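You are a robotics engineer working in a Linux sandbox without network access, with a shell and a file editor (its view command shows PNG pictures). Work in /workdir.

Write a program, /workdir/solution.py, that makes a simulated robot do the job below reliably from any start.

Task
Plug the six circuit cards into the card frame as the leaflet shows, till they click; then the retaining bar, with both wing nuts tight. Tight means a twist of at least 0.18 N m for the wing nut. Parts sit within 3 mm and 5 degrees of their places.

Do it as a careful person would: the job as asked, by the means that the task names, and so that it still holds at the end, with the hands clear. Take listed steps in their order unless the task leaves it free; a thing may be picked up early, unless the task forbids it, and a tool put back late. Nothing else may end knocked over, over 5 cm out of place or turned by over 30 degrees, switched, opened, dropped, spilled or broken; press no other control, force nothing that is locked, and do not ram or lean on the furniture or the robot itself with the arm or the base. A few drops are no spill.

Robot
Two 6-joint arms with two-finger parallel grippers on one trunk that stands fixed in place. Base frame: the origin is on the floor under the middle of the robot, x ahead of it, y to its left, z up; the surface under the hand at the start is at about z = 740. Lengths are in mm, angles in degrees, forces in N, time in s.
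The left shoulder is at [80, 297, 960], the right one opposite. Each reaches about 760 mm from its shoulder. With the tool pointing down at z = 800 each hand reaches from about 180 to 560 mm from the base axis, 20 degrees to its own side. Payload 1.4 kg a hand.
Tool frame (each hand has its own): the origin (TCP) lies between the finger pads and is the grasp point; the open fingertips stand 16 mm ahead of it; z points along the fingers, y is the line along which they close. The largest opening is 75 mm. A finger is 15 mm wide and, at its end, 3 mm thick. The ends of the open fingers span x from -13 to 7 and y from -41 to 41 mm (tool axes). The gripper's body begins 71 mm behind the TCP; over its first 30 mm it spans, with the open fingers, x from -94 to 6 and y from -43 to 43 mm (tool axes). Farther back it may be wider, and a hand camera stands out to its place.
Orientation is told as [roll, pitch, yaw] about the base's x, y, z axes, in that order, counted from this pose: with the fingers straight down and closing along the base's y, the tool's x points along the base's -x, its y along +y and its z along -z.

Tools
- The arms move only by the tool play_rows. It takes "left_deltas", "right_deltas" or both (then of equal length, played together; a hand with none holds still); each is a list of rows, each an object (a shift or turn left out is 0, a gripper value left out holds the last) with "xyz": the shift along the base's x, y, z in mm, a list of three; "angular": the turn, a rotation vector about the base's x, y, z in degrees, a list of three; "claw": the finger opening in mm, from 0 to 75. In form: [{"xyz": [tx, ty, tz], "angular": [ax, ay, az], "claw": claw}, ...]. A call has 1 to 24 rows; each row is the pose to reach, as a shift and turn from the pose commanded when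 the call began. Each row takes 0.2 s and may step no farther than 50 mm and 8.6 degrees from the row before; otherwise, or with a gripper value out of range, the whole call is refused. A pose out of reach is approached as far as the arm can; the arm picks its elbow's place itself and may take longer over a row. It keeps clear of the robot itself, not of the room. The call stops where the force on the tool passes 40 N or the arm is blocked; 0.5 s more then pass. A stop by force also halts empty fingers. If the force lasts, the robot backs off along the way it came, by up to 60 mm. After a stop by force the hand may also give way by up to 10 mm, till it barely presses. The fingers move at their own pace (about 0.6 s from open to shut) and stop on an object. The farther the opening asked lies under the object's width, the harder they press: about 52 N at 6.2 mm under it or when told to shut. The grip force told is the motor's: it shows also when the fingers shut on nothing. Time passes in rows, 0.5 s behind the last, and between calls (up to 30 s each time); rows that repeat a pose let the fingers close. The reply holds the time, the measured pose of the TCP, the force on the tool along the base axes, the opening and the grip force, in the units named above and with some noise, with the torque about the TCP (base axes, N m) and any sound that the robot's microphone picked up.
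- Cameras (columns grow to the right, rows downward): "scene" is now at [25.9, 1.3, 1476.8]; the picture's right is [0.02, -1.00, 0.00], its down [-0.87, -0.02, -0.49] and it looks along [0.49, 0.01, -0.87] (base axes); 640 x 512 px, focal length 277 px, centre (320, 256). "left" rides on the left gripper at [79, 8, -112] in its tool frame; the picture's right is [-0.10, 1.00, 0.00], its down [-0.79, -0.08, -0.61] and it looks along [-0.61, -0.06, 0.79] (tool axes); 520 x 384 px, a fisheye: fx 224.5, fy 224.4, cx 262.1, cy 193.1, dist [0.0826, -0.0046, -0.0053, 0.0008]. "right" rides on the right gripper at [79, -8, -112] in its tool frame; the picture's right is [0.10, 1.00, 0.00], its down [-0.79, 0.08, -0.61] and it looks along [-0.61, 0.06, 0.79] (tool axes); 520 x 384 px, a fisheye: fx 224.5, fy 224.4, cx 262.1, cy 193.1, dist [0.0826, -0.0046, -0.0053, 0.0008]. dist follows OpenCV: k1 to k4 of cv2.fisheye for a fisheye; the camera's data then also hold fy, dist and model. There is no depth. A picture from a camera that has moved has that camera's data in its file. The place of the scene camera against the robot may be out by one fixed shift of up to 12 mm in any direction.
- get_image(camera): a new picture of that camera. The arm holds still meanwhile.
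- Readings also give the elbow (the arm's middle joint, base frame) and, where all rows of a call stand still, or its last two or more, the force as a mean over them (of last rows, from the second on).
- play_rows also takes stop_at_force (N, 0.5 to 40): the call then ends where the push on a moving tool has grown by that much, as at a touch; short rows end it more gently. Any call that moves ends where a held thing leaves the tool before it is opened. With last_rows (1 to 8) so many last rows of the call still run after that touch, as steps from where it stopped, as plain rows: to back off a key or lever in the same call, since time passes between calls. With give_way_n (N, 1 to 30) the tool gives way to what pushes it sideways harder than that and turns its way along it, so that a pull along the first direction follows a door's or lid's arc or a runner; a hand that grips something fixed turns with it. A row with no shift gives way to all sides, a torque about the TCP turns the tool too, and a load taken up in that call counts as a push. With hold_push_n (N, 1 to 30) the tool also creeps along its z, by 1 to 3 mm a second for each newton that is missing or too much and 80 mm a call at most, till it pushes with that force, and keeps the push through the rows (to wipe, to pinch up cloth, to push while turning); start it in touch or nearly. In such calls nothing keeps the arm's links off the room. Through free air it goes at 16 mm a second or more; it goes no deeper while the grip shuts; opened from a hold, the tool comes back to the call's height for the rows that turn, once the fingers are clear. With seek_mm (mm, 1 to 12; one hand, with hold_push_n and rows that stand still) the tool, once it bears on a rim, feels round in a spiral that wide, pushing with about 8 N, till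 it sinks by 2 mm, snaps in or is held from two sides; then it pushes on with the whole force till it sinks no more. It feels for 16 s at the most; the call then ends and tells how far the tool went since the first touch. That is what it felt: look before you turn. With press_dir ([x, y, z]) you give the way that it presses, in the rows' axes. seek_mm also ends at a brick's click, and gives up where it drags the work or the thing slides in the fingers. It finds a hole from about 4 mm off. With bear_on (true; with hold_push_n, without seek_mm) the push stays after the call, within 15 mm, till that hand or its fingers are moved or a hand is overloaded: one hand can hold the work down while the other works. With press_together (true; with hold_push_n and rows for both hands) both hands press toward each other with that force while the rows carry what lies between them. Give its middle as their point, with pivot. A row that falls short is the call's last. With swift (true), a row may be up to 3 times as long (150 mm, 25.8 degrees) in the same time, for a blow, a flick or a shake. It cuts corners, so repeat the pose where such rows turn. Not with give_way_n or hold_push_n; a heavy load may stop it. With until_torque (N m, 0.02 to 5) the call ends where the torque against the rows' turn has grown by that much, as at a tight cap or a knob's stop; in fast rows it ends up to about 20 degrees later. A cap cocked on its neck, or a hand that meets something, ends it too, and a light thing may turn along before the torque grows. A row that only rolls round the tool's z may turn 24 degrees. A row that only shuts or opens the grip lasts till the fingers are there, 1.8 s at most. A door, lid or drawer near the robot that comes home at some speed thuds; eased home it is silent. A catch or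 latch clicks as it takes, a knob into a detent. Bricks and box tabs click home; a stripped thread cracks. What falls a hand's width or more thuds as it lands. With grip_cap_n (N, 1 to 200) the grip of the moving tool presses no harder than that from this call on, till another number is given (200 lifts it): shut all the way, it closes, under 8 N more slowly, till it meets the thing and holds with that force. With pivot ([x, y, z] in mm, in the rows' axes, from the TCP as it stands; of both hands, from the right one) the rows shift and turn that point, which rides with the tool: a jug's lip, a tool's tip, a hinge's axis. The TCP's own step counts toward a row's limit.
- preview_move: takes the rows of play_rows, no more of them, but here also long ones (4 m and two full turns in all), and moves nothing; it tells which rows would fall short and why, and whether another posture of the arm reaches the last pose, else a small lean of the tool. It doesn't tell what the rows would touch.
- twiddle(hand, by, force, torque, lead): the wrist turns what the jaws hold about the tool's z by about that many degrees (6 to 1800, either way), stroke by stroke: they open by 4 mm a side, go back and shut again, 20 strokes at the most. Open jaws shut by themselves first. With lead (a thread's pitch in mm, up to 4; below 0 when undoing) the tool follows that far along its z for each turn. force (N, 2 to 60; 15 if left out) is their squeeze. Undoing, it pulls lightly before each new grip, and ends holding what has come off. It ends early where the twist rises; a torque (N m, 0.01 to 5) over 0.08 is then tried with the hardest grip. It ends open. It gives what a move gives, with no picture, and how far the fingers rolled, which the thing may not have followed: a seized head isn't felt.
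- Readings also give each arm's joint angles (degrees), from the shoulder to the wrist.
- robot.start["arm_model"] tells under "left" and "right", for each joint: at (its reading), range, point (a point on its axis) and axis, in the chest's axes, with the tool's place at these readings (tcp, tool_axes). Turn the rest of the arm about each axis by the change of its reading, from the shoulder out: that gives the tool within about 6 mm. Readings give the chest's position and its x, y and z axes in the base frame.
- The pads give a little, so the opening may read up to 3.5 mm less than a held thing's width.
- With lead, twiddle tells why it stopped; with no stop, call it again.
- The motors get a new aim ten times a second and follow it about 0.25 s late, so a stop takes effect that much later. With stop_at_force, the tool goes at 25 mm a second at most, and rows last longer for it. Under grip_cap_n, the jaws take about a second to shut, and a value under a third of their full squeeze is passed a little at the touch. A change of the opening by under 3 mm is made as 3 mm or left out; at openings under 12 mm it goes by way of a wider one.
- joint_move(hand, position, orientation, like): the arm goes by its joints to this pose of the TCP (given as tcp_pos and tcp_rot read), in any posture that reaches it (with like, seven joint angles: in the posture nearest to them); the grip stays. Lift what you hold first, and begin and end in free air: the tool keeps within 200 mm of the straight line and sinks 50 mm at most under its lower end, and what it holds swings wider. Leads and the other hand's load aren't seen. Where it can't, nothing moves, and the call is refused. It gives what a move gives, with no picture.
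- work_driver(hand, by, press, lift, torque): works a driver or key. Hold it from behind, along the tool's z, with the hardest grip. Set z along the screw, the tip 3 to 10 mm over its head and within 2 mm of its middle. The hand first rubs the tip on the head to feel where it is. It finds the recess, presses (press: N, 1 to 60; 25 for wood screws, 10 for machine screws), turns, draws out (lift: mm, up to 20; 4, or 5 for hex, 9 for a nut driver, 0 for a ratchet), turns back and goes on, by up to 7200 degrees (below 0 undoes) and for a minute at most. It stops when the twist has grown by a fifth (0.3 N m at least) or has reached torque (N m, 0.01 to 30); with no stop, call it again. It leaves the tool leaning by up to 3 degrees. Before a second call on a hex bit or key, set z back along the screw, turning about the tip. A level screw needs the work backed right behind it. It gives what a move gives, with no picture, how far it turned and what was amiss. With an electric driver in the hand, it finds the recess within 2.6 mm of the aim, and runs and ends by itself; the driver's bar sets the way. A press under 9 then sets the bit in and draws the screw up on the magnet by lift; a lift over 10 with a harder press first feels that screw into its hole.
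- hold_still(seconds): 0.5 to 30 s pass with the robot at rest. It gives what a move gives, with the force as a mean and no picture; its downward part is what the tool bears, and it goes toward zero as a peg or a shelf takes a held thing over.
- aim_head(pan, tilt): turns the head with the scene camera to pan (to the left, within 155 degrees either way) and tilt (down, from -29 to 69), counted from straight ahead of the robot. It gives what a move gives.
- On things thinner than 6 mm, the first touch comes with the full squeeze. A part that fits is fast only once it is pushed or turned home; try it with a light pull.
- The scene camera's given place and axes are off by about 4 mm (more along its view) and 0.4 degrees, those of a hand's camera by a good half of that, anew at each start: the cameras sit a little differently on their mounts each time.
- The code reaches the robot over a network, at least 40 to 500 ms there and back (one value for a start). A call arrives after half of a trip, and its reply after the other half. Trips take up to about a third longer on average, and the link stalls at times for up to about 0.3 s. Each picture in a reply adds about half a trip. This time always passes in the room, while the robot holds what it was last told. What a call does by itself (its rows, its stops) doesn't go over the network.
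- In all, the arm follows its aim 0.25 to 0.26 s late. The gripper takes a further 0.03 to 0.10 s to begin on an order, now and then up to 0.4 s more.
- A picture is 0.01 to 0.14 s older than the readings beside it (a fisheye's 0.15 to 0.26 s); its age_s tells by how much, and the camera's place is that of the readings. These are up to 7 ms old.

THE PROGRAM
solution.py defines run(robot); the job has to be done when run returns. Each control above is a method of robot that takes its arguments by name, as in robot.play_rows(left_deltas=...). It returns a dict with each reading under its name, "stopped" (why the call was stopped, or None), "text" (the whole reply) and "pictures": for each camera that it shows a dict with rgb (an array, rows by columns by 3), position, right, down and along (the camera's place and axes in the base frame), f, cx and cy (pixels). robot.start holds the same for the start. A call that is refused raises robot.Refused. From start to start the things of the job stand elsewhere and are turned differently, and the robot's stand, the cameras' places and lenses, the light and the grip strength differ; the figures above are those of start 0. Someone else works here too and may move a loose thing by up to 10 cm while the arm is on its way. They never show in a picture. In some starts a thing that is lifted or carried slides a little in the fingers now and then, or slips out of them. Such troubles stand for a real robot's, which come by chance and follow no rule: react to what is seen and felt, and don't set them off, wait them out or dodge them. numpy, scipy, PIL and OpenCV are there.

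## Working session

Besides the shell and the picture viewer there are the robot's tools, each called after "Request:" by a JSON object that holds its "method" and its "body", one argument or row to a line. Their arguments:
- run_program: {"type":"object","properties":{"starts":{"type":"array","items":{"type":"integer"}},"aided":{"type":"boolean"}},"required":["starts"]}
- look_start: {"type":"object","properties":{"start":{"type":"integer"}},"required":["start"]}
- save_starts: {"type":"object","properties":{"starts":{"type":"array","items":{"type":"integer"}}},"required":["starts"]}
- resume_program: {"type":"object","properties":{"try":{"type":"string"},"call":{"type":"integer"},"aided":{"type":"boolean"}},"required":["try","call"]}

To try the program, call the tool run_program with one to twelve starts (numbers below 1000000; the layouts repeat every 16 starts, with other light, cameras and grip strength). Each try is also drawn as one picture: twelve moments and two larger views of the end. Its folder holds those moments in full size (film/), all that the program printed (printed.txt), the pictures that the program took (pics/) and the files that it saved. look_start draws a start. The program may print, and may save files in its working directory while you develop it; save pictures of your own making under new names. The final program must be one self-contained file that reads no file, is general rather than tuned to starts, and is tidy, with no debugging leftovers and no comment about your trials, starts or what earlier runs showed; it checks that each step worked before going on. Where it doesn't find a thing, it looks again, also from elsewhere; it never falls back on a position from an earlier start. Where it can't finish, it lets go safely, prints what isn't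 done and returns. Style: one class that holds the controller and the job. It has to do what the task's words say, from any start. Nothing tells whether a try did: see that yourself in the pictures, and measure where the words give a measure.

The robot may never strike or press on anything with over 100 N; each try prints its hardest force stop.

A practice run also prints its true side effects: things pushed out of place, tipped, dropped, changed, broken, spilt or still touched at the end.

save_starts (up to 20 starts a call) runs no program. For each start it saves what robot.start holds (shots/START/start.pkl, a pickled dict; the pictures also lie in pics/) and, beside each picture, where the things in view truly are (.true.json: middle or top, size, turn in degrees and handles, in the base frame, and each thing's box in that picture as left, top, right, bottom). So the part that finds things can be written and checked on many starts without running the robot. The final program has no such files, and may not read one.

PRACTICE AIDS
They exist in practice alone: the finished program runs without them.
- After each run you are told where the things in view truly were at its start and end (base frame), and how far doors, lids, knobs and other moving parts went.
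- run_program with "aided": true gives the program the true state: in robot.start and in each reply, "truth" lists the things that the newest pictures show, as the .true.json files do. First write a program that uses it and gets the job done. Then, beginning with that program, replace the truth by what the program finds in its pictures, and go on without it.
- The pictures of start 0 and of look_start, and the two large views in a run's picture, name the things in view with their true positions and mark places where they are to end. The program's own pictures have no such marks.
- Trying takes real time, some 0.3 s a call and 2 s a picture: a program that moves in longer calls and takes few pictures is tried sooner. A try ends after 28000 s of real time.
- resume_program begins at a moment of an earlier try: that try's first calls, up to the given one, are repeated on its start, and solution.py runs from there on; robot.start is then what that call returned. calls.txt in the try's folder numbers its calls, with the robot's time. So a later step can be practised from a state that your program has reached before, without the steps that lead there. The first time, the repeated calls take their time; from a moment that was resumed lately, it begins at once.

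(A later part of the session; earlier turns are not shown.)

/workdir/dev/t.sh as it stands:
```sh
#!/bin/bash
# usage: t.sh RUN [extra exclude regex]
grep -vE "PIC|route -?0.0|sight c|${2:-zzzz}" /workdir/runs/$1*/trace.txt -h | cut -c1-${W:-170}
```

```bash
cd /workdir; W=150 dev/t.sh 024_start28 "places|grips|276.0" | grep -v "sight" | head -62; cat runs/024_start28/printed.txt
```

```text
187 388s back [-2.79 -0.06 0.15] [-0.36 0.02 0.13 -0.02 0.22 -0.52] [0.03, 0.04, -0.02] 45.60
188 388s TRUTH [256.0, -40.0, 866.0] 54.00 0
188 388s seen [-4.84 1.26 -0.04] [-0.36 0.02 0.13 -0.02 0.22 -0.52] None 45.60
189 390s shut [-5. 0.53 -0.32] [-0.4 0.13 -0.04 0.32 0.18 -0.27] [-0.1, 0.08, 0.0] 30.80
191 397s turned [-4.17 -1.36 0.18] [ 0.2 -0.08 -0.43 0.48 -1.11 0.03] [-0.08, 0.02, 0.02] 30.80
194 404s back [ 0.34 -0.6 -0. ] [ 0.06 -0.23 0.32 -0.19 -0.02 0.06] [-0.03, 0.0, -0.05] 45.60
195 404s TRUTH [256.0, -40.0, 866.0] -127.00 0
195 404s seen [ 0.17 -0.82 0.02] [ 0.06 -0.23 0.32 -0.19 -0.02 0.06] None 45.60
196 406s shut [ 0.09 0.11 -0.07] [ 0.06 0.07 -0.04 -0.03 0.07 0.15] [-0.05, -0.12, -0.02] 30.80
197 406s turned 84 [ 0.45 0.28 -0.23] [ 0.04 -0.05 -0.05 -0. -0.03 0.27] [0.14, -0.05, 0.06] 30.80
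198 408s turned 78 [0.29 0.5 0.05] [-0. -0.22 0.14 -0.24 -0.03 -0.05] [0.25, -0.15, 0.04] 30.80
199 408s turned 72 [ 0.4 0.56 -0.16] [ 0. -0.14 0.07 -0.25 -0. 0.17] [-0.01, -0.11, 0.02] 30.80
200 408s TRUTH [256.0, -40.0, 866.0] -145.00 0
201 410s turned 66 [ 0.19 0.2 -0.22] [-0.03 -0.18 0.18 -0.26 -0.04 0.19] [0.02, -0.03, 0.08] 30.80
202 411s turned 60 [-0.02 0.24 -0.29] [-0.07 -0.14 0.15 -0.23 -0.04 0.22] [-0.02, -0.05, 0.04] 30.80
203 412s turned 54 [-0.07 0.22 -0.34] [-0.07 -0.06 0.06 -0.14 -0.01 0.27] [-0.07, 0.09, 0.0] 30.80
204 412s TRUTH [256.0, -40.0, 866.0] -162.00 0
205 413s turned 48 [ 0.22 0.3 -0.52] [-0.01 0.01 -0.07 -0.03 0.12 0.51] [-0.03, 0.04, 0.02] 30.80
206 414s turned 42 [ 0.27 0.32 -0.45] [-0.01 0.1 -0.19 0.1 0.11 0.44] [-0.03, 0.09, 0.08] 30.80
207 415s turned 36 [ 0.42 0.48 -0.19] [ 0.01 0.15 -0.25 0.14 0.14 0.2 ] [-0.07, 0.16, 0.03] 30.80
208 415s TRUTH [256.0, -40.0, 866.0] 179.00 0
209 416s turned 30 [ 0.02 0.04 -0.49] [-0.07 -0.05 0.02 -0.04 -0.01 0.42] [-0.04, -0.06, 0.02] 30.80
210 417s turned 24 [ 0.07 0.11 -0.53] [-0.06 -0.12 0.09 -0.13 0.05 0.47] [0.05, -0.12, 0.02] 30.80
211 418s turned 18 [ 0.19 0.2 -0.55] [-0.06 -0.04 -0.05 0.01 0.08 0.49] [-0.03, 0.04, 0.08] 30.80
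212 418s TRUTH [256.0, -40.0, 866.0] 162.00 0
213 419s turned 12 [-0.19 0.41 -0.13] [-0.07 0.09 -0.2 0.3 0.05 0.06] [-0.02, 0.02, 0.12] 30.80
214 420s turned 6 [-0.04 0.35 -0.35] [-0.12 -0. -0.08 0.14 -0.01 0.24] [-0.04, 0.02, 0.04] 30.80
215 421s turned 0 [ 0.12 0.38 -0.07] [-0.07 0.1 -0.29 0.37 0.02 -0. ] [-0.03, -0.04, 0.02] 30.80
216 421s TRUTH [256.0, -40.0, 866.0] 143.00 0
217 423s turned -6 [ 0.15 0.39 -0.17] [-0.04 0.03 -0.23 0.31 0.11 0.13] [-0.06, -0.21, 0.03] 30.80
218 424s turned -12 [ 0.21 0.38 -0.16] [-0.06 -0.06 -0.06 0.11 0.06 0.09] [-0.19, -0.02, 0.02] 30.80
219 425s turned -18 [-0.17 0.32 -0.24] [-0.05 -0.2 0.2 -0.1 0.07 0.19] [-0.09, -0.12, 0.03] 30.80
220 425s TRUTH [256.0, -40.0, 866.0] 126.00 0
221 426s turned -24 [-0.1 0.31 -0.49] [-0.02 -0.1 0.1 0.02 0.19 0.47] [-0.06, -0.02, -0.01] 30.80
222 427s turned -30 [-0.01 0.19 -0.38] [ 0.01 -0. -0.08 0.22 0.18 0.38] [-0.03, -0.01, 0.06] 30.80
223 428s turned -36 [-0.38 0.68 -0.35] [-0.01 -0.21 0.14 0.13 0.21 0.34] [0.0, -0.13, 0.04] 30.80
224 428s TRUTH [256.0, -40.0, 866.0] 108.00 0
225 429s turned -42 [-0.04 0.25 -0.45] [-0.04 -0.13 0.01 0.17 0.09 0.4 ] [0.18, -0.02, 0.05] 30.80
226 430s turned -48 [ 0.07 0.43 -0.18] [-0.08 -0.21 0.14 0.02 0.02 0.1 ] [0.06, -0.06, 0.05] 30.80
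227 431s turned -54 [ 0.17 0.34 -0.53] [-0.1 -0.2 0.1 0.1 0.03 0.43] [-0.11, -0.11, 0.07] 30.80
228 431s TRUTH [256.0, -40.0, 866.0] 90.00 0
229 432s turned -60 [-0.14 0.16 -0.32] [-0.08 -0.13 0.06 0.11 -0.09 0.24] [0.07, 0.0, 0.05] 30.80
230 434s turned -66 [-0.1 0.27 -0.15] [ 0.02 -0.08 -0.03 0.21 0.08 0.17] [-0.25, 0.05, 0.02] 30.80
231 434s turned -72 [-0.29 0.33 -0.32] [-0.04 -0.07 -0.03 0.29 -0.07 0.28] [-0.12, 0.07, 0.05] 30.80
232 434s TRUTH [256.0, -40.0, 866.0] 72.00 0
233 436s turned -78 [-0. 0.42 -0.51] [-0.05 -0.28 0.21 0.04 0. 0.46] [0.14, -0.16, 0.05] 30.80
234 437s turned -84 [ 0.31 0.54 -0.57] [-0.05 -0.15 0.02 0.28 0.1 0.52] [0.0, 0.0, 0.06] 30.80
235 438s turned -90 [ 0.38 0.55 -0.76] [-0.13 -0.19 0.11 0.22 -0.04 0.63] [0.02, -0.02, 0.07] 30.80
236 438s TRUTH [256.0, -40.0, 866.0] 54.00 0
239 445s back [-0.96 0.4 0.25] [-0.17 0.01 0.11 -0.14 0.04 -0.42] [-0.01, 0.0, 0.0] 45.60
240 445s TRUTH [256.0, -40.0, 866.0] 54.00 0
240 445s seen [-1.89 1.96 0.12] [-0.17 0.01 0.11 -0.14 0.04 -0.42] None 45.60
241 447s shut [-2.2 0.35 -0.35] [-0.21 0.06 0.06 0.22 -0.01 0.01] [-0.07, 0.04, 0.02] 30.80
242 448s turned 84 [-1.27 0.79 -0.94] [-0.24 0.05 -0.39 0.29 0.1 0.7 ] [0.15, -0.06, 0.07] 30.80
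243 449s turned 78 [-1.61 0.96 -1.39] [-0.26 0.12 -0.46 0.3 0.26 1.13] [-0.08, -0.06, 0.1] 30.80
244 450s turned 72 [-1.69 0.91 -1.34] [-0.26 0.15 -0.45 0.35 0.31 1.08] [-0.02, -0.11, 0.15] 30.80
245 450s TRUTH [256.0, -40.0, 866.0] 37.00 0
246 451s turned 66 [-2.04 0.36 -1.57] [-0.34 0.11 -0.38 0.45 0.21 1.23] [0.11, -0.16, 0.19] 30.80
247 452s turned 60 [-2.04 0.42 -1.8 ] [-0.35 -0.04 -0.19 0.23 0.23 1.45] [0.1, -0.06, 0.21] 30.80
248 453s turned 54 [-2.08 0.29 -2.32] [-0.4 -0.04 -0.19 0.25 0.21 1.92] [-0.11, 0.08, 0.3] 30.80
249 453s TRUTH [256.0, -40.0, 866.0] 21.00 0
250 454s turned 48 [-2. 0.33 -2.88] [-0.43 0.09 -0.39 0.47 0.23 2.44] [-0.07, 0.05, 0.4] 30.80
```

```bash
cd /workdir; wc -l src/*.py dev/*.py; W=170 dev/t.sh 024_start28 "places|grips|276.0" | grep -v sight | tail -n +55 | head -60
```

```text
    16 src/00_head.py
    18 src/04_const.py
    25 src/05_const.py
    63 src/10_geom.py
   112 src/15_kin.py
   313 src/20_vision.py
    72 src/25_search.py
   146 src/30_models.py
    44 src/35_room.py
   220 src/50_core.py
   190 src/55_move.py
   122 src/60_survey.py
    71 src/65_hold.py
    38 src/70_cards.py
    39 src/72_bar.py
   143 src/74_nuts.py
    45 dev/base.py
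    35 dev/c1.py
    34 dev/c2.py
    21 dev/c3.py
    49 dev/dbg.py
    30 dev/e1.py
    38 dev/e2.py
    24 dev/e3.py
    43 dev/e4.py
    20 dev/e5.py
     3 dev/ed.py
    20 dev/f1.py
    28 dev/f2.py
    12 dev/f3.py
    17 dev/g0.py
    22 dev/g1.py
    22 dev/k1.py
    45 dev/kin.py
    16 dev/kin0.py
    13 dev/lay.py
    93 dev/lib.py
    25 dev/mont.py
    11 dev/nutdata.py
    26 dev/rp.py
    14 dev/s1.py
    24 dev/x1.py
    23 dev/x2.py
     7 dev/x3.py
    17 dev/x4.py
     7 dev/x5.py
    16 dev/x6.py
    17 dev/x7.py
    23 dev/x8.py
    20 dev/x9.py
  2492 total
243 449s turned 78 [-1.61 0.96 -1.39] [-0.26 0.12 -0.46 0.3 0.26 1.13] [-0.08, -0.06, 0.1] 30.80
244 450s turned 72 [-1.69 0.91 -1.34] [-0.26 0.15 -0.45 0.35 0.31 1.08] [-0.02, -0.11, 0.15] 30.80
245 450s TRUTH [256.0, -40.0, 866.0] 37.00 0
246 451s turned 66 [-2.04 0.36 -1.57] [-0.34 0.11 -0.38 0.45 0.21 1.23] [0.11, -0.16, 0.19] 30.80
247 452s turned 60 [-2.04 0.42 -1.8 ] [-0.35 -0.04 -0.19 0.23 0.23 1.45] [0.1, -0.06, 0.21] 30.80
248 453s turned 54 [-2.08 0.29 -2.32] [-0.4 -0.04 -0.19 0.25 0.21 1.92] [-0.11, 0.08, 0.3] 30.80
249 453s TRUTH [256.0, -40.0, 866.0] 21.00 0
250 454s turned 48 [-2. 0.33 -2.88] [-0.43 0.09 -0.39 0.47 0.23 2.44] [-0.07, 0.05, 0.4] 30.80
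251 455s turned 42 [-1.91 0.08 -3.3 ] [-0.45 0.04 -0.38 0.51 0.18 2.85] [-0.07, 0.05, 0.41] 30.80
252 456s turned 36 [-1.6 0.04 -3.53] [-0.44 -0.04 -0.3 0.41 0.18 3.09] [0.04, -0.04, 0.45] 30.80
253 456s TRUTH [256.0, -40.0, 866.0] 6.00 0
254 457s turned 30 [-2.02 0.22 -3.68] [-0.46 -0.29 0.02 0.18 0.29 3.22] [-0.06, -0.06, 0.5] 30.80
255 458s turned 24 [-2.12 0.41 -3.81] [-0.53 -0.23 -0.1 0.4 0.22 3.28] [0.03, -0.06, 0.49] 30.80
256 459s turned 18 [-2.9 0.79 -1.93] [-0.35 -0.22 -0.02 0.64 0.31 1.59] [0.04, 0.02, 0.24] 30.40
257 459s TRUTH [256.0, -40.0, 866.0] -2.00 0
258 461s turned 12 [-7.09 -2.56 0.37] [ 0.39 -0.15 0.24 1.56 0.34 0.02] [0.05, 0.16, -0.09] 20.00
259 462s turned 6 [-8.5 -1.84 1.33] [ 0.47 -0.19 0.3 1.78 0.34 -0.87] [0.1, 0.22, -0.15] 18.40
260 463s turned 0 [-9.57 -1.4 0.42] [ 0.36 -0.3 0.43 1.84 0.23 -0.05] [0.15, 0.19, -0.09] 18.00
261 463s TRUTH [256.0, -40.0, 866.0] 2.00 0
262 464s TEXT stopped in row 2 (right hand): the held thing left the tool; the commanded pose is now the measured one
262 464s cut
262 464s turned -6 [0. 0. 0.] [ 0.8 -0.36 0.76 3.72 -1.36 0.45] [0.03, -0.02, 0.01] 0.00
```

```bash
cd /workdir; cat src/00_head.py src/04_const.py src/05_const.py src/10_geom.py src/15_kin.py
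```

```text
"""Plugs six circuit cards into the card frame, lays the retaining bar on and tightens the wing nuts.

The arms are soft and their readings are off, so every step is steered by fitting solid models
of the things to the hand cameras' pictures. Poses are 4 x 4 matrices in millimetres; angles
are in degrees.
"""
from itertools import product
from types import SimpleNamespace as Bag

import cv2
import numpy as np
from numpy.linalg import norm
from scipy.ndimage import median_filter
from scipy.optimize import linear_sum_assignment
from scipy.spatial.transform import Rotation

# The robot.
SIDE = {'left': 1, 'right': -1}
DOWN = np.diag([-1.0, 1.0, -1.0])
FINGERTIP = 15.1
JOINT_LOW = np.array([-146.0, -86.0, 22.0, -86.0, 10.0, -116.0])
JOINT_HIGH = np.array([170.0, 116.0, 170.0, 86.0, 170.0, 116.0])
JOINT_STIFFNESS = np.array([80.0, 80.0, 80.0, 10.0, 10.0, 10.0])   # N m per radian
JOINT_FRICTION = np.array([0.29, 0.76, 0.43, 0.39, 0.45, 0.35])    # degrees that a joint trails
JOINT_DROOP = np.array([0.0, 0.12, 0.08, 0.0, 0.0, 0.0])
JOINT_BACKLASH = np.array([0.15, 0.0, 0.0, 0.0, 0.05, 0.05])
JOINT_SAG = np.array([0.0, 0.09, 0.16, 0.5, 0.1, 0.0])             # degrees per N m
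JOINT_PLAY = np.array([0.15, 0.12, 0.15, 0.18, 0.18, 0.15])

# Where each arm's errors and each large thing's place lie in the filter's state.
STATE = {'left': np.arange(24), 'right': np.arange(24, 48), 'frame': np.arange(48, 51),
         'card board': np.arange(51, 54), 'clamp board': np.arange(54, 57)}
LANDMARKS = ('frame', 'card board', 'clamp board')

# Red, green, blue as a lit top face shows them, and how far off that may be.
COLOURS = {
    'unknown': (128, 115, 100, 150), 'mat': (125, 112, 105, 35), 'wood': (235, 180, 112, 35),
    'table': (195, 130, 85, 45),
    'strip': (205, 152, 98, 40), 'steel': (160, 147, 130, 110), 'plate': (175, 160, 135, 80),
    'panel': (170, 45, 32, 35), 'board': (170, 112, 62, 30), 'socket': (85, 125, 75, 25),
    'guide': (48, 38, 34, 22), 'hole': (20, 20, 15, 25), 'finger': (60, 50, 46, 30),
    'card': (225, 148, 70, 35), 'yellow': (250, 200, 50, 35),
    'blue': (85, 115, 190, 30), 'red': (225, 55, 45, 35), 'white': (250, 240, 220, 35),
    'green': (65, 165, 70, 35), 'black': (70, 60, 58, 45)}

# The leaflet: the handles' colours from slot 1 to slot 6.
LEAFLET = ('yellow', 'blue', 'red', 'white', 'green', 'black')

# The things, each measured from the middle of its foot.
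TABLE, BOARD_TOP = 740.0, 10.0
SLOTS = (-90.0, -54.0, -18.0, 18.0, 54.0, 90.0)
STUDS = (-118.0, 118.0)
SOCKET_TOP, GUIDE_TOP, POST_TOP, STUD_TOP = 38.7, 76.2, 109.9, 127.0
CARD_HOME, CARD_TAB, CARD_SHOULDER = 29.8, 8.0, 65.8
HOLDERS = tuple(product((50.0, 0.0, -50.0), (-90.0, 30.0)))
BAR_THICKNESS = 7.0
NUT_MIDDLE, NUT_WINGS, NUT_OPENING = (0.0, 0.0, 9.0), (0.0, 0.0, 12.0), 46


# ------------------------------------------------------------------ poses

def rot_x(deg):
    c, s = np.cos(np.radians(deg)), np.sin(np.radians(deg))
    return np.array([[1, 0, 0], [0, c, -s], [0, s, c]])


def rot_y(deg):
    c, s = np.cos(np.radians(deg)), np.sin(np.radians(deg))
    return np.array([[c, 0, s], [0, 1, 0], [-s, 0, c]])


def rot_z(deg):
    c, s = np.cos(np.radians(deg)), np.sin(np.radians(deg))
    return np.array([[c, -s, 0], [s, c, 0], [0, 0, 1]])


def rot_vec(degrees):
    return cv2.Rodrigues(np.radians(np.asarray(degrees, float)))[0]


def vec_of(rotation):
    return Rotation.from_matrix(rotation).as_rotvec(degrees=True)


def pose(place=(0, 0, 0), rotation=np.eye(3)):
    result = np.eye(4)
    result[:3, :3], result[:3, 3] = rotation, place
    return result


def flat(x, y, z, yaw=0.0):
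    return pose((x, y, z), rot_z(yaw))


def inv(a):
    return pose(-a[:3, :3].T @ a[:3, 3], a[:3, :3].T)


def carry(a, points):
    return np.asarray(points, float) @ a[:3, :3].T + a[:3, 3]


def nudge(step):
    """The pose for a shift (mm) and a rotation vector (degrees)."""
    return pose(step[:3], rot_vec(step[3:]))


def step_of(a):
    return np.r_[a[:3, 3], vec_of(a[:3, :3])]


def yaw_of(a):
    return np.degrees(np.arctan2(a[1, 0] - a[0, 1], a[0, 0] + a[1, 1]))


def wrap(deg, period=360.0):
    return (deg + period / 2) % period - period / 2


def unit(v):
    return v / np.maximum(norm(v, axis=-1, keepdims=True), 1e-9)


# ------------------------------------------------------------------ the arms

def arm_pose(hand, joints):
    """The tool's pose for the six joint angles."""
    s = SIDE[hand]
    base, shoulder, elbow, pitch, swing, roll = joints
    turn = rot_z(-s * base)
    place = np.array([60.0, 300.0 * s, 960.0]) + turn @ (20, 0, 0)
    for joint, link in ((rot_y(shoulder), (0, 0, 264)), (rot_y(elbow - 90), (245, 0, 60)),
                        (rot_y(pitch - 90), (0, 0, -74)),
                        (rot_x(s * (swing - 90)) @ rot_z(s * roll), (-44, 0, -166.3))):
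        turn = turn @ joint
        place = place + turn @ link
    return pose(place, turn @ DOWN)


def arm_joints(hand, tool):
    """The joint angles for a tool pose, elbow up; beyond reach the arm comes out straight."""
    s = SIDE[hand]
    wrist = carry(tool, (-44, 0, -166.3)) - (60, 300 * s, 960)
    bearing = np.degrees(np.arctan2(wrist[1], wrist[0]))
    m = rot_z(-bearing) @ tool[:3, :3] @ DOWN
    lean = np.arctan2(m[0, 2], m[2, 2])
    out = np.hypot(wrist[0], wrist[1]) - 20 + 74 * np.sin(lean)
    up = wrist[2] + 74 * np.cos(lean)
    upper, fore = 264.0, np.hypot(245, 60)
    fold = np.arccos(np.clip((out ** 2 + up ** 2 - upper ** 2 - fore ** 2) / (2 * upper * fore), -1, 1))
    shoulder = np.arctan2(out, up) - np.arctan2(fore * np.sin(fold), upper + fore * np.cos(fold))
    elbow = fold + np.arctan2(60, 245)
    joints = np.degrees([0, shoulder, elbow, lean + np.pi - shoulder - elbow,
                         np.pi / 2 - s * np.arcsin(np.clip(m[1, 2], -1, 1)),
                         s * np.arctan2(m[1, 0], m[1, 1])])
    joints[0] = -s * bearing
    return joints


def room_left(hand, tool):
    """Degrees to the nearest joint limit; below zero the pose is out of reach."""
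    joints = arm_joints(hand, tool)
    return min((joints - JOINT_LOW).min(), (JOINT_HIGH - joints).min())


def arm_jacobian(hand, joints):
    """Shift (mm) and turn (degrees) of the tool, in base axes, per degree of each joint."""
    here = arm_pose(hand, joints)
    moved = [arm_pose(hand, joints + 0.01 * axis) for axis in np.eye(6)]
    return np.array([np.r_[m[:3, 3] - here[:3, 3], vec_of(m[:3, :3] @ here[:3, :3].T)]
                     for m in moved]).T / 0.01


def aim(place, yaw, lean=0.0):
    """A tool pose: fingers down, leaning forward by `lean`, then turned to `yaw`."""
    return pose(place, rot_z(yaw) @ rot_y(-lean) @ DOWN)



def weight_torques(hand, joints):
    """Roughly what the arm's own weight asks of each joint, in N m."""
    def energy(angles):
        elbow = rot_y(angles[1]) @ (0, 0, 264)
        wrist = elbow + rot_y(angles[1] + angles[2] - 90) @ (245, 0, 60)
        gripper = carry(arm_pose(hand, angles), (-35, 0, -110))
        return 9.81e-3 * (1.2 * elbow[2] + 0.95 * wrist[2] + 0.95 * gripper[2])

    here = energy(joints)
    return np.array([here - energy(joints + 0.01 * axis) for axis in np.eye(6)]) / np.radians(0.01)


def yielding(hand, joints, force):
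    """How far the joints' aims must lead for the tool to exert a force (N, base axes)."""
    lever = np.degrees(arm_jacobian(hand, joints)[:3]) / 1000
    return np.degrees(lever.T @ force / JOINT_STIFFNESS)


def spread_about(axes, spread):
    """The covariance of a pose that is this unsure (mm, degrees) along and about some axes in it."""
    turn = axes[:3, :3]
    lever = np.block([[turn, np.radians(np.cross(axes[:3, 3], turn.T)).T], [np.zeros((3, 3)), turn]])
    return lever @ np.diag(np.square(spread)) @ lever.T


def shifted(a, shift):
    return pose(a[:3, 3] + shift, a[:3, :3])


def raised(a, height):
    return shifted(a, (0, 0, height))


def turned(a, degrees, pivot):
    """A pose turned by a rotation vector about a point."""
    return pose(pivot) @ pose(rotation=rot_vec(degrees)) @ pose(-np.asarray(pivot)) @ a


def between(a, b, share):
    turn = rot_vec(share * vec_of(b[:3, :3] @ a[:3, :3].T))
    return pose(a[:3, 3] + share * (b[:3, 3] - a[:3, 3]), turn @ a[:3, :3])


def gap(a, b):
    """Distance and angle between two poses."""
    return norm(b[:3, 3] - a[:3, 3]), norm(vec_of(b[:3, :3] @ a[:3, :3].T))


def bearing_of(hand, place):
    return np.degrees(np.arctan2(place[1] - 300 * SIDE[hand], place[0] - 60))


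def range_of(hand, place):
    return np.hypot(place[..., 0] - 60, place[..., 1] - 300 * SIDE[hand])
```

```bash
cd /workdir; cat src/20_vision.py src/25_search.py
```

```text
# ------------------------------------------------------------------ solid models

def loft(bottom, top, colour, smooth=False):
    """The convex solid between two polygons; a smooth one shows only its outline."""
    bottom, top = np.asarray(bottom, float), np.asarray(top, float)
    middle = np.vstack([bottom, top]).mean(0)
    n = len(bottom)

    def plane(corners):
        normal = np.linalg.svd(corners - corners.mean(0))[2][2]
        normal = normal * np.sign(normal @ (corners.mean(0) - middle))
        return np.r_[normal, normal @ corners.mean(0)]

    planes = [plane(np.array([bottom[i], bottom[(i + 1) % n], top[(i + 1) % n], top[i]]))
              for i in range(n)] + [plane(bottom), plane(top)]
    edges = []
    for i in range(n):
        j = (i + 1) % n
        edges += [(bottom[i], bottom[j], i, n, False), (top[i], top[j], i, n + 1, False),
                  (bottom[j], top[j], i, j, smooth)]
    return Bag(corners=np.vstack([bottom, top]), planes=np.array(planes), edges=edges,
               colour=colour)


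def prism(outline, z0, z1, colour, smooth=False):
    return loft([(*p, z0) for p in outline], [(*p, z1) for p in outline], colour, smooth)


def box(xs, ys, zs, colour):
    return prism([(xs[i], ys[j]) for i, j in ((0, 0), (1, 0), (1, 1), (0, 1))], *zs, colour)


def ring(x, y, z, radius, sides=14, turn=0.0):
    angles = np.radians(turn + 360.0 * np.arange(sides) / sides)
    return [(x + radius * np.cos(a), y + radius * np.sin(a), z) for a in angles]


def rod(x, y, zs, radius, colour, top_radius=None):
    return loft(ring(x, y, zs[0], radius), ring(x, y, zs[1], top_radius or radius), colour, True)


def blind(solid):
    """The same solid as a mere backdrop or occluder: its own edges are not fitted."""
    return Bag(**{**vars(solid), 'edges': []})


def placed(solids, where):
    """The solids, carried to a pose."""
    result = []
    for solid in solids:
        normals = solid.planes[:, :3] @ where[:3, :3].T
        result.append(Bag(
            corners=carry(where, solid.corners), colour=solid.colour,
            planes=np.c_[normals, solid.planes[:, 3] + normals @ where[:3, 3]],
            edges=[(carry(where, a), carry(where, b), *rest) for a, b, *rest in solid.edges]))
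    return result


def model_of(solids, spacing=3.0):
    """Solids with points strung along their edges, ready for fitting."""
    points, tangents, sides, outline = [], [], [], []
    for solid in solids:
        for a, b, one, other, outline_only in solid.edges:
            count = max(1, int(round(norm(b - a) / spacing)))
            points += [a + (b - a) * (k + 0.5) / count for k in range(count)]
            tangents += [unit(b - a)] * count
            sides += [solid.planes[[one, other], :3]] * count
            outline += [outline_only] * count
    centres = np.array([(s.corners.min(0) + s.corners.max(0)) / 2 for s in solids])
    return Bag(solids=solids, points=np.array(points), tangents=np.array(tangents),
               sides=np.array(sides), outline=np.array(outline), centres=centres,
               radii=np.array([norm(s.corners - c, axis=1).max()
                               for s, c in zip(solids, centres)]))


def cast(model, eye, rays):
    """Distance, solid and face normal of the first thing that each unit ray meets."""
    distance = np.full(len(rays), np.inf)
    which = np.full(len(rays), -1)
    normal = np.zeros((len(rays), 3))
    offsets = model.centres - eye
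    near = (offsets ** 2).sum(1) - np.maximum(rays @ offsets.T, 0) ** 2 < model.radii ** 2
    for index in np.flatnonzero(near.any(0)):
        planes = model.solids[index].planes
        rows = np.flatnonzero(near[:, index])
        slope = rays[rows] @ planes[:, :3].T
        slope[np.abs(slope) < 1e-9] = 1e-9
        reach = (planes[:, 3] - planes[:, :3] @ eye) / slope
        entries = np.where(slope < 0, reach, -np.inf)
        enter = entries.max(1)
        hit = ((enter < np.where(slope > 0, reach, np.inf).min(1)) & (enter > 0)
               & (enter < distance[rows]))
        distance[rows[hit]], which[rows[hit]] = enter[hit], index
        normal[rows[hit]] = planes[entries[hit].argmax(1), :3]
    return distance, which, normal


def paint(model, eye, rays):
    """The colour expected along each ray, how far it may be trusted, and the solid seen."""
    _, which, normal = cast(model, eye, rays)
    table = np.array([COLOURS[s.colour] for s in model.solids] + [COLOURS['unknown']], float)
    shade = np.where(which < 0, 1.0, 0.62 + 0.38 * np.clip(normal[:, 2], 0, 1))
    return table[which, :3] * shade[:, None], table[which, 3] * shade, which


# ------------------------------------------------------------------ pictures

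def view_of(picture):
    """A picture with its lens and its camera's pose as read."""
    axes = np.c_[picture['right'], picture['down'], picture['along']]
    image = np.asarray(picture['rgb'], np.float32)
    view = Bag(raw=image, image=image, focal=np.array([picture['f'], picture.get('fy', picture['f'])]),
               centre=np.array([picture['cx'], picture['cy']]) - 0.5, dist=picture.get('dist'),
               pose=pose(picture['position'], Rotation.from_matrix(axes).as_matrix()),
               free=np.zeros(image.shape[:2], np.float32))
    view.free[3:-3, 3:-3] = 1
    if view.dist is not None:
        rows, columns = np.indices(image.shape[:2])
        view.free[np.hypot(columns - view.centre[0], rows - view.centre[1]) > 252] = 0
    return view


def bend(view, angle):
    return angle * np.polyval([*view.dist[::-1], 1.0], angle ** 2)


def project(view, points):
    """Pixels of points given in the camera's frame."""
    if view.dist is None:
        return points[..., :2] / np.maximum(points[..., 2:], 1e-3) * view.focal + view.centre
    aside = np.maximum(norm(points[..., :2], axis=-1, keepdims=True), 1e-9)
    radius = bend(view, np.minimum(np.arctan2(aside, points[..., 2:]), 1.5))
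    return points[..., :2] / aside * radius * view.focal + view.centre


def rays_of(view, pixels):
    """Unit rays through pixels, in the camera's frame."""
    plane = (np.asarray(pixels, float) - view.centre) / view.focal
    if view.dist is None:
        return unit(np.concatenate([plane, np.ones_like(plane[..., :1])], -1))
    angles = np.linspace(0, 1.5, 300)
    angle = np.interp(norm(plane, axis=-1, keepdims=True), bend(view, angles), angles)
    return np.concatenate([unit(plane) * np.sin(angle), np.cos(angle)], -1)


def sample(image, pixels, mode=cv2.INTER_LINEAR):
    """Image values at an (n, m, 2) array of pixels."""
    return cv2.remap(image, np.ascontiguousarray(pixels, np.float32), None, mode)


def visible_edges(view, model, seen):
    """Edge points that show when the model has the pose `seen` in the camera's frame."""
    eye = inv(seen)[:3, 3]
    facing = np.einsum('nkd,nd->nk', model.sides, eye - model.points) > 0
    index = np.flatnonzero(np.where(model.outline, facing[:, 0] != facing[:, 1], facing.any(1)))
    pixels = project(view, carry(seen, model.points[index]))
    index = index[sample(view.free, pixels[None])[0] > 0.99] if len(index) else index
    offsets = model.points[index] - eye
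    index = index[cast(model, eye, unit(offsets))[0] > norm(offsets, axis=1) - 0.35]
    points = model.points[index]
    pixels = project(view, carry(seen, points))
    along = project(view, carry(seen, points + 0.1 * model.tangents[index])) - pixels
    scale = view.focal[0] / norm(points - eye, axis=1)
    keep = norm(along, axis=1) > 0.025 * scale
    along = unit(along[keep])
    return index[keep], pixels[keep], np.c_[-along[:, 1], along[:, 0]]


def edge_evidence(view, model, seen, span):
    """For each visible edge point, how much the picture looks like that edge along its normal."""
    index, pixels, normals = visible_edges(view, model, seen)
    if len(index) < 4:
        return None
    back = inv(seen)
    (lo, lo_doubt, _), (hi, hi_doubt, _) = (
        paint(model, back[:3, 3], rays_of(view, pixels + s * normals) @ back[:3, :3].T)
        for s in (-0.9, 0.9))
    contrast = hi - lo
    strength = norm(contrast, axis=1)
    doubt = np.maximum(lo_doubt, hi_doubt)
    signed = strength > doubt
    offsets = np.arange(-span - 1, span + 1.01, 0.5)
    grid = pixels[:, None] + offsets[:, None] * normals[:, None]
    along = np.c_[normals[:, 1], -normals[:, 0]][:, None]
    profile = sum(sample(view.image, grid + s * along, cv2.INTER_CUBIC) for s in (-0.8, 0, 0.8)) / 3
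    slope = profile[:, 2:] - profile[:, :-2]
    response = np.where(signed[:, None], np.einsum('nkc,nc->nk', slope, unit(contrast)),
                        norm(slope, axis=2))
    response = np.maximum(response, 0) * (sample(view.free, grid)[:, 1:-1] > 0.99)
    left, mid, right = response[:, :-2], response[:, 1:-1], response[:, 2:]
    peak = (mid > left) & (mid >= right)
    place = offsets[2:-2] + 0.25 * (left - right) / np.minimum(left - 2 * mid + right, -1e-6)
    score = np.where(peak, mid ** 2 / (mid ** 2 + 22.0 ** 2), 0)
    best = np.argsort(-score, axis=1)[:, :5]
    weight = np.where(signed, np.clip(strength / 70, 0.3, 1), 0.5)
    keep = (strength > 8) | (doubt > 60)
    return Bag(index=index[keep], points=model.points[index[keep]], pixels=pixels[keep],
               normals=normals[keep], weight=weight[keep],
               place=np.take_along_axis(np.clip(place, -span, span), best, 1)[keep],
               score=np.take_along_axis(score, best, 1)[keep])


def edge_terms(view, evidence, seen, blur):
    """Jacobian, residuals and weights of the edge points for a small move in the model's frame."""
    def offset(shift):
        pixels = project(view, carry(seen, evidence.points + shift))
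        return ((pixels - evidence.pixels) * evidence.normals).sum(1)

    now = offset(0.0)
    gradient = np.stack([(offset(0.05 * axis) - now) / 0.05 for axis in np.eye(3)], 1)
    jacobian = np.c_[gradient, np.radians(np.cross(evidence.points, gradient))]
    miss = evidence.place - now[:, None]
    belief = evidence.score * np.exp(-0.5 * (miss / blur) ** 2)
    total = belief.sum(1) + 1e-9
    support = total / (total + 0.15)
    return jacobian, (belief * miss).sum(1) / total, evidence.weight * support


def fit_edges(views, model, start, spread, spans=(10, 5, 3), prior=None):
    """Refine a model's pose in one or more views.

    `views` pairs each view with the pose that leads from the frame of `start` to its
    camera. `spread` tells how far (mm, degrees, in the model's frame) the pose may lie
    from `prior`. The result's quality is the share of edge points found where they belong.
    """
    prior = start if prior is None else prior
    spread = np.asarray(spread, float)
    stiffness = np.diag(spread ** -2.0) if spread.ndim == 1 else np.linalg.inv(spread)
    found = Bag(pose=start, quality=0.0, count=0, spread=np.linalg.inv(stiffness))
    for span in spans:
        evidence = [(view, to_camera, edge_evidence(view, model, to_camera @ found.pose, span))
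                    for view, to_camera in views]
        evidence = [e for e in evidence if e[2] is not None and len(e[2].index) > 3]
        if not evidence:
            return Bag(**{**vars(found), 'quality': 0.0})
        for blur in np.geomspace(0.55 * span, max(0.2 * span, 0.7), 6):
            terms = [edge_terms(view, e, to_camera @ found.pose, blur)
                     for view, to_camera, e in evidence]
            jacobian, miss, weight = (np.concatenate(part) for part in zip(*terms))
            weighted = jacobian.T * weight / max(blur, 1.0) ** 2
            normal = weighted @ jacobian + stiffness
            pull = weighted @ miss - stiffness @ step_of(inv(prior) @ found.pose)
            found.pose = found.pose @ nudge(np.linalg.solve(normal, pull))
        found.quality = weight.sum() / sum(e.weight.sum() for _, _, e in evidence)
        found.count, found.spread = len(weight), np.linalg.inv(normal)
    return found


def plan_view(view, camera, middle, half, pitch):
    """The picture laid out on a level plane round `middle`: colours, validity and plane points."""
    ticks = np.arange(-round(half / pitch), round(half / pitch) + 1) * pitch
    points = np.stack(np.broadcast_arrays(ticks[:, None], ticks[None, :], 0.0), -1) + middle
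    pixels = project(view, carry(inv(camera), points))
    coarse = pitch * view.focal[0] / norm(camera[:3, 3] - middle)
    image = cv2.GaussianBlur(view.image, (0, 0), max(0.45 * coarse, 0.3))
    return sample(image, pixels), (sample(view.free, pixels) > 0.99).astype(np.float32), points


def opponent(colours):
    """Brightness and two stressed colour differences, which shading alters little."""
    r, g, b = np.moveaxis(np.log(colours + 12.0), -1, 0)
    return np.stack([(r + g + b) / 3, 2.5 * (r - g), 1.5 * (g - b)], -1).astype(np.float32)


def match(view, camera, model, guess, height, size, reach, turns, pitch):
    """Correlate the model's looks with the picture over level shifts and turns about the vertical.

    `size` is the template's radius on the plane `height` above the guess. Returns
    (score, pose) for each turn, best first.
    """
    middle = guess[:3, 3] + (0, 0, height)
    image, valid, points = plan_view(view, camera, middle, size + reach, pitch)
    image = opponent(image) * valid[..., None]
    rim = round((size + reach) / pitch) - round(size / pitch)
    inner = points[rim:len(points) - rim, rim:len(points) - rim]
    results = []

    def slide(big, small):
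        return cv2.matchTemplate(big, np.ascontiguousarray(small, np.float32), cv2.TM_CCORR)

    for turn in turns:
        trial = pose(guess[:3, 3], rot_z(turn) @ guess[:3, :3])
        eye = carry(inv(trial), camera[:3, 3])
        colour, doubt, which = paint(model, eye, unit(carry(inv(trial), inner.reshape(-1, 3)) - eye))
        mask = ((which >= 0) * np.minimum(1, (45 / doubt) ** 2)).reshape(inner.shape[:2])
        looks = opponent(cv2.GaussianBlur(colour.reshape(inner.shape), (0, 0), 0.6))
        count = np.maximum(slide(valid, mask), 1e-3)
        cross, image_power = slide(image, looks * mask[..., None]), slide((image ** 2).sum(2), mask)
        looks_power = slide(valid, (looks ** 2).sum(2) * mask)
        for c in range(3):
            image_sum = slide(np.ascontiguousarray(image[..., c]), mask)
            looks_sum = slide(valid, looks[..., c] * mask)
            cross -= image_sum * looks_sum / count
            image_power -= image_sum ** 2 / count
            looks_power -= looks_sum ** 2 / count
        share = count / max(mask.sum(), 1e-3)
        score = cross / np.sqrt(np.maximum(image_power * looks_power, 1e-3 * count ** 2))
        score *= np.clip(share / 0.7, 0, 1) ** 0.5
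        i, j = np.unravel_index(score.argmax(), score.shape)
        results.append((float(score[i, j]), pose(((i - rim) * pitch, (j - rim) * pitch, 0)) @ trial))
    return sorted(results, key=lambda result: -result[0])


def colours_at(view, model, seen, points):
    """The colours of those points of a model that show in the picture."""
    points = np.asarray(points, float)
    eye = inv(seen)[:3, 3]
    pixels = project(view, carry(seen, points))[None]
    shows = ((cast(model, eye, unit(points - eye))[0] > norm(points - eye, axis=1) - 0.6)
             & (sample(view.free, pixels)[0] > 0.99))
    return sample(view.image, pixels)[0][shows]


def edge_maps(image, free):
    """How much each pixel looks like a short edge, for eight directions of the edge's normal."""
    down, across = np.gradient(np.log(cv2.GaussianBlur(image, (0, 0), 0.8) + 15), axis=(0, 1))
    maps, straight = [], 0
    for angle in np.arange(24) * np.pi / 24:
        c, s = np.cos(angle), np.sin(angle)
        slope = norm(c * across + s * down, axis=2) - 0.7 * norm(c * down - s * across, axis=2)
        slope = np.maximum(slope, 0).astype(np.float32)
        maps.append(slope ** 2 / (slope ** 2 + 0.06 ** 2))
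        end = np.round((-13 * s, 13 * c)).astype(int)
        line = cv2.line(np.zeros((27, 27), np.uint8), 13 - end, 13 + end, 1)
        straight = np.maximum(straight, cv2.morphologyEx(maps[-1], cv2.MORPH_OPEN, line))
    return np.maximum(np.array(maps[::3]) - 0.8 * cv2.dilate(straight, np.ones((2, 2))), 0) * free


def directions(normals):
    return np.round(np.arctan2(normals[:, 1], normals[:, 0]) * 8 / np.pi).astype(int) % 8


def silhouette(view, model, seen):
    """Pixels and normals of the edges that part a model from what lies behind it."""
    _, pixels, normals = visible_edges(view, model, seen)
    inside = [cast(model, inv(seen)[:3, 3], rays_of(view, pixels + side * normals) @ seen[:3, :3])[1] >= 0
              for side in (-0.8, 0.8)]
    return pixels[inside[0] != inside[1]], normals[inside[0] != inside[1]]


def likely_places(view, camera, model, rests, middle, half):
    """Places on a level plane where a small thing's outline shows, as (score, point), best first."""
    colours, valid, points = plan_view(view, camera, middle, half, 1.0)
    maps = [cv2.GaussianBlur(m, (0, 0), 0.8) for m in edge_maps(colours, cv2.erode(valid, np.ones((5, 5))))]
    above = Bag(focal=np.array([1e3, 1e3]), centre=np.array([24.0, 24.0]), dist=None,
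                free=np.ones((49, 49), np.float32))
    from_above = pose((0, 0, 1e3), np.array([[0, 1, 0], [1, 0, 0], [0, 0, -1]]))
    score = 0
    for rest in rests:
        pixels, normals = silhouette(above, model, from_above @ rest)
        kernels = np.zeros((8, 49, 49), np.float32)
        np.add.at(kernels, (directions(normals), *np.round(pixels.T[::-1]).astype(int)), 1 / len(pixels))
        score = np.maximum(score, sum(cv2.filter2D(m, -1, k) for m, k in zip(maps, kernels)))
    peaks = (score == cv2.dilate(score, np.ones((31, 31)))) & (score > 0.05)
    return sorted(zip(score[peaks].tolist(), points[peaks]), key=lambda place: -place[0])


def outline_scores(view, maps, model, camera, where, shifts):
    """How well the picture shows a model's outline, for each of some small shifts of it."""
    pixels, normals = silhouette(view, model, inv(camera) @ where)
    middle = carry(where, model.points.mean(0))
    moves = project(view, carry(inv(camera), middle + shifts)) - project(view, carry(inv(camera), middle))
    columns, rows = np.round(pixels + moves[:, None]).astype(int).T
    found = maps[directions(normals)[:, None], rows.clip(0, maps.shape[1] - 1), columns.clip(0, maps.shape[2] - 1)]
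    return found.sum(0) / (len(pixels) + 12)


def best_rest(views, model, rests, spot):
    """Which of some resting poses near a spot the pictures show: its score and its fit."""
    maps = [edge_maps(view.image, view.free) for view, _ in views]
    shifts = np.array(list(product(range(-14, 15), range(-14, 15), [0])), float)
    trials = []
    for rest in rests:
        scores = [outline_scores(view, m, model, camera, shifted(rest, spot), shifts).reshape(29, 29)
                  for (view, camera), m in zip(views, maps)]
        total = np.mean([score + cv2.dilate(score, np.ones((3, 3))) for score in scores], 0) / 2
        trials.append((total.max(), shifted(rest, spot + shifts[total.argmax()])))
    fits = []
    for score, where in sorted(trials, key=lambda trial: -trial[0])[:6]:
        spread = spread_about(inv(where) @ pose(carry(where, model.points.mean(0))), [5, 5, 1, 4, 4, 10])
        fits.append((score, fit_edges([(view, inv(camera)) for view, camera in views], model, where,
                                      spread, (3, 3, 2))))
    return max(fits, key=lambda fit: 2 * fit[0] + fit[1].quality)
```

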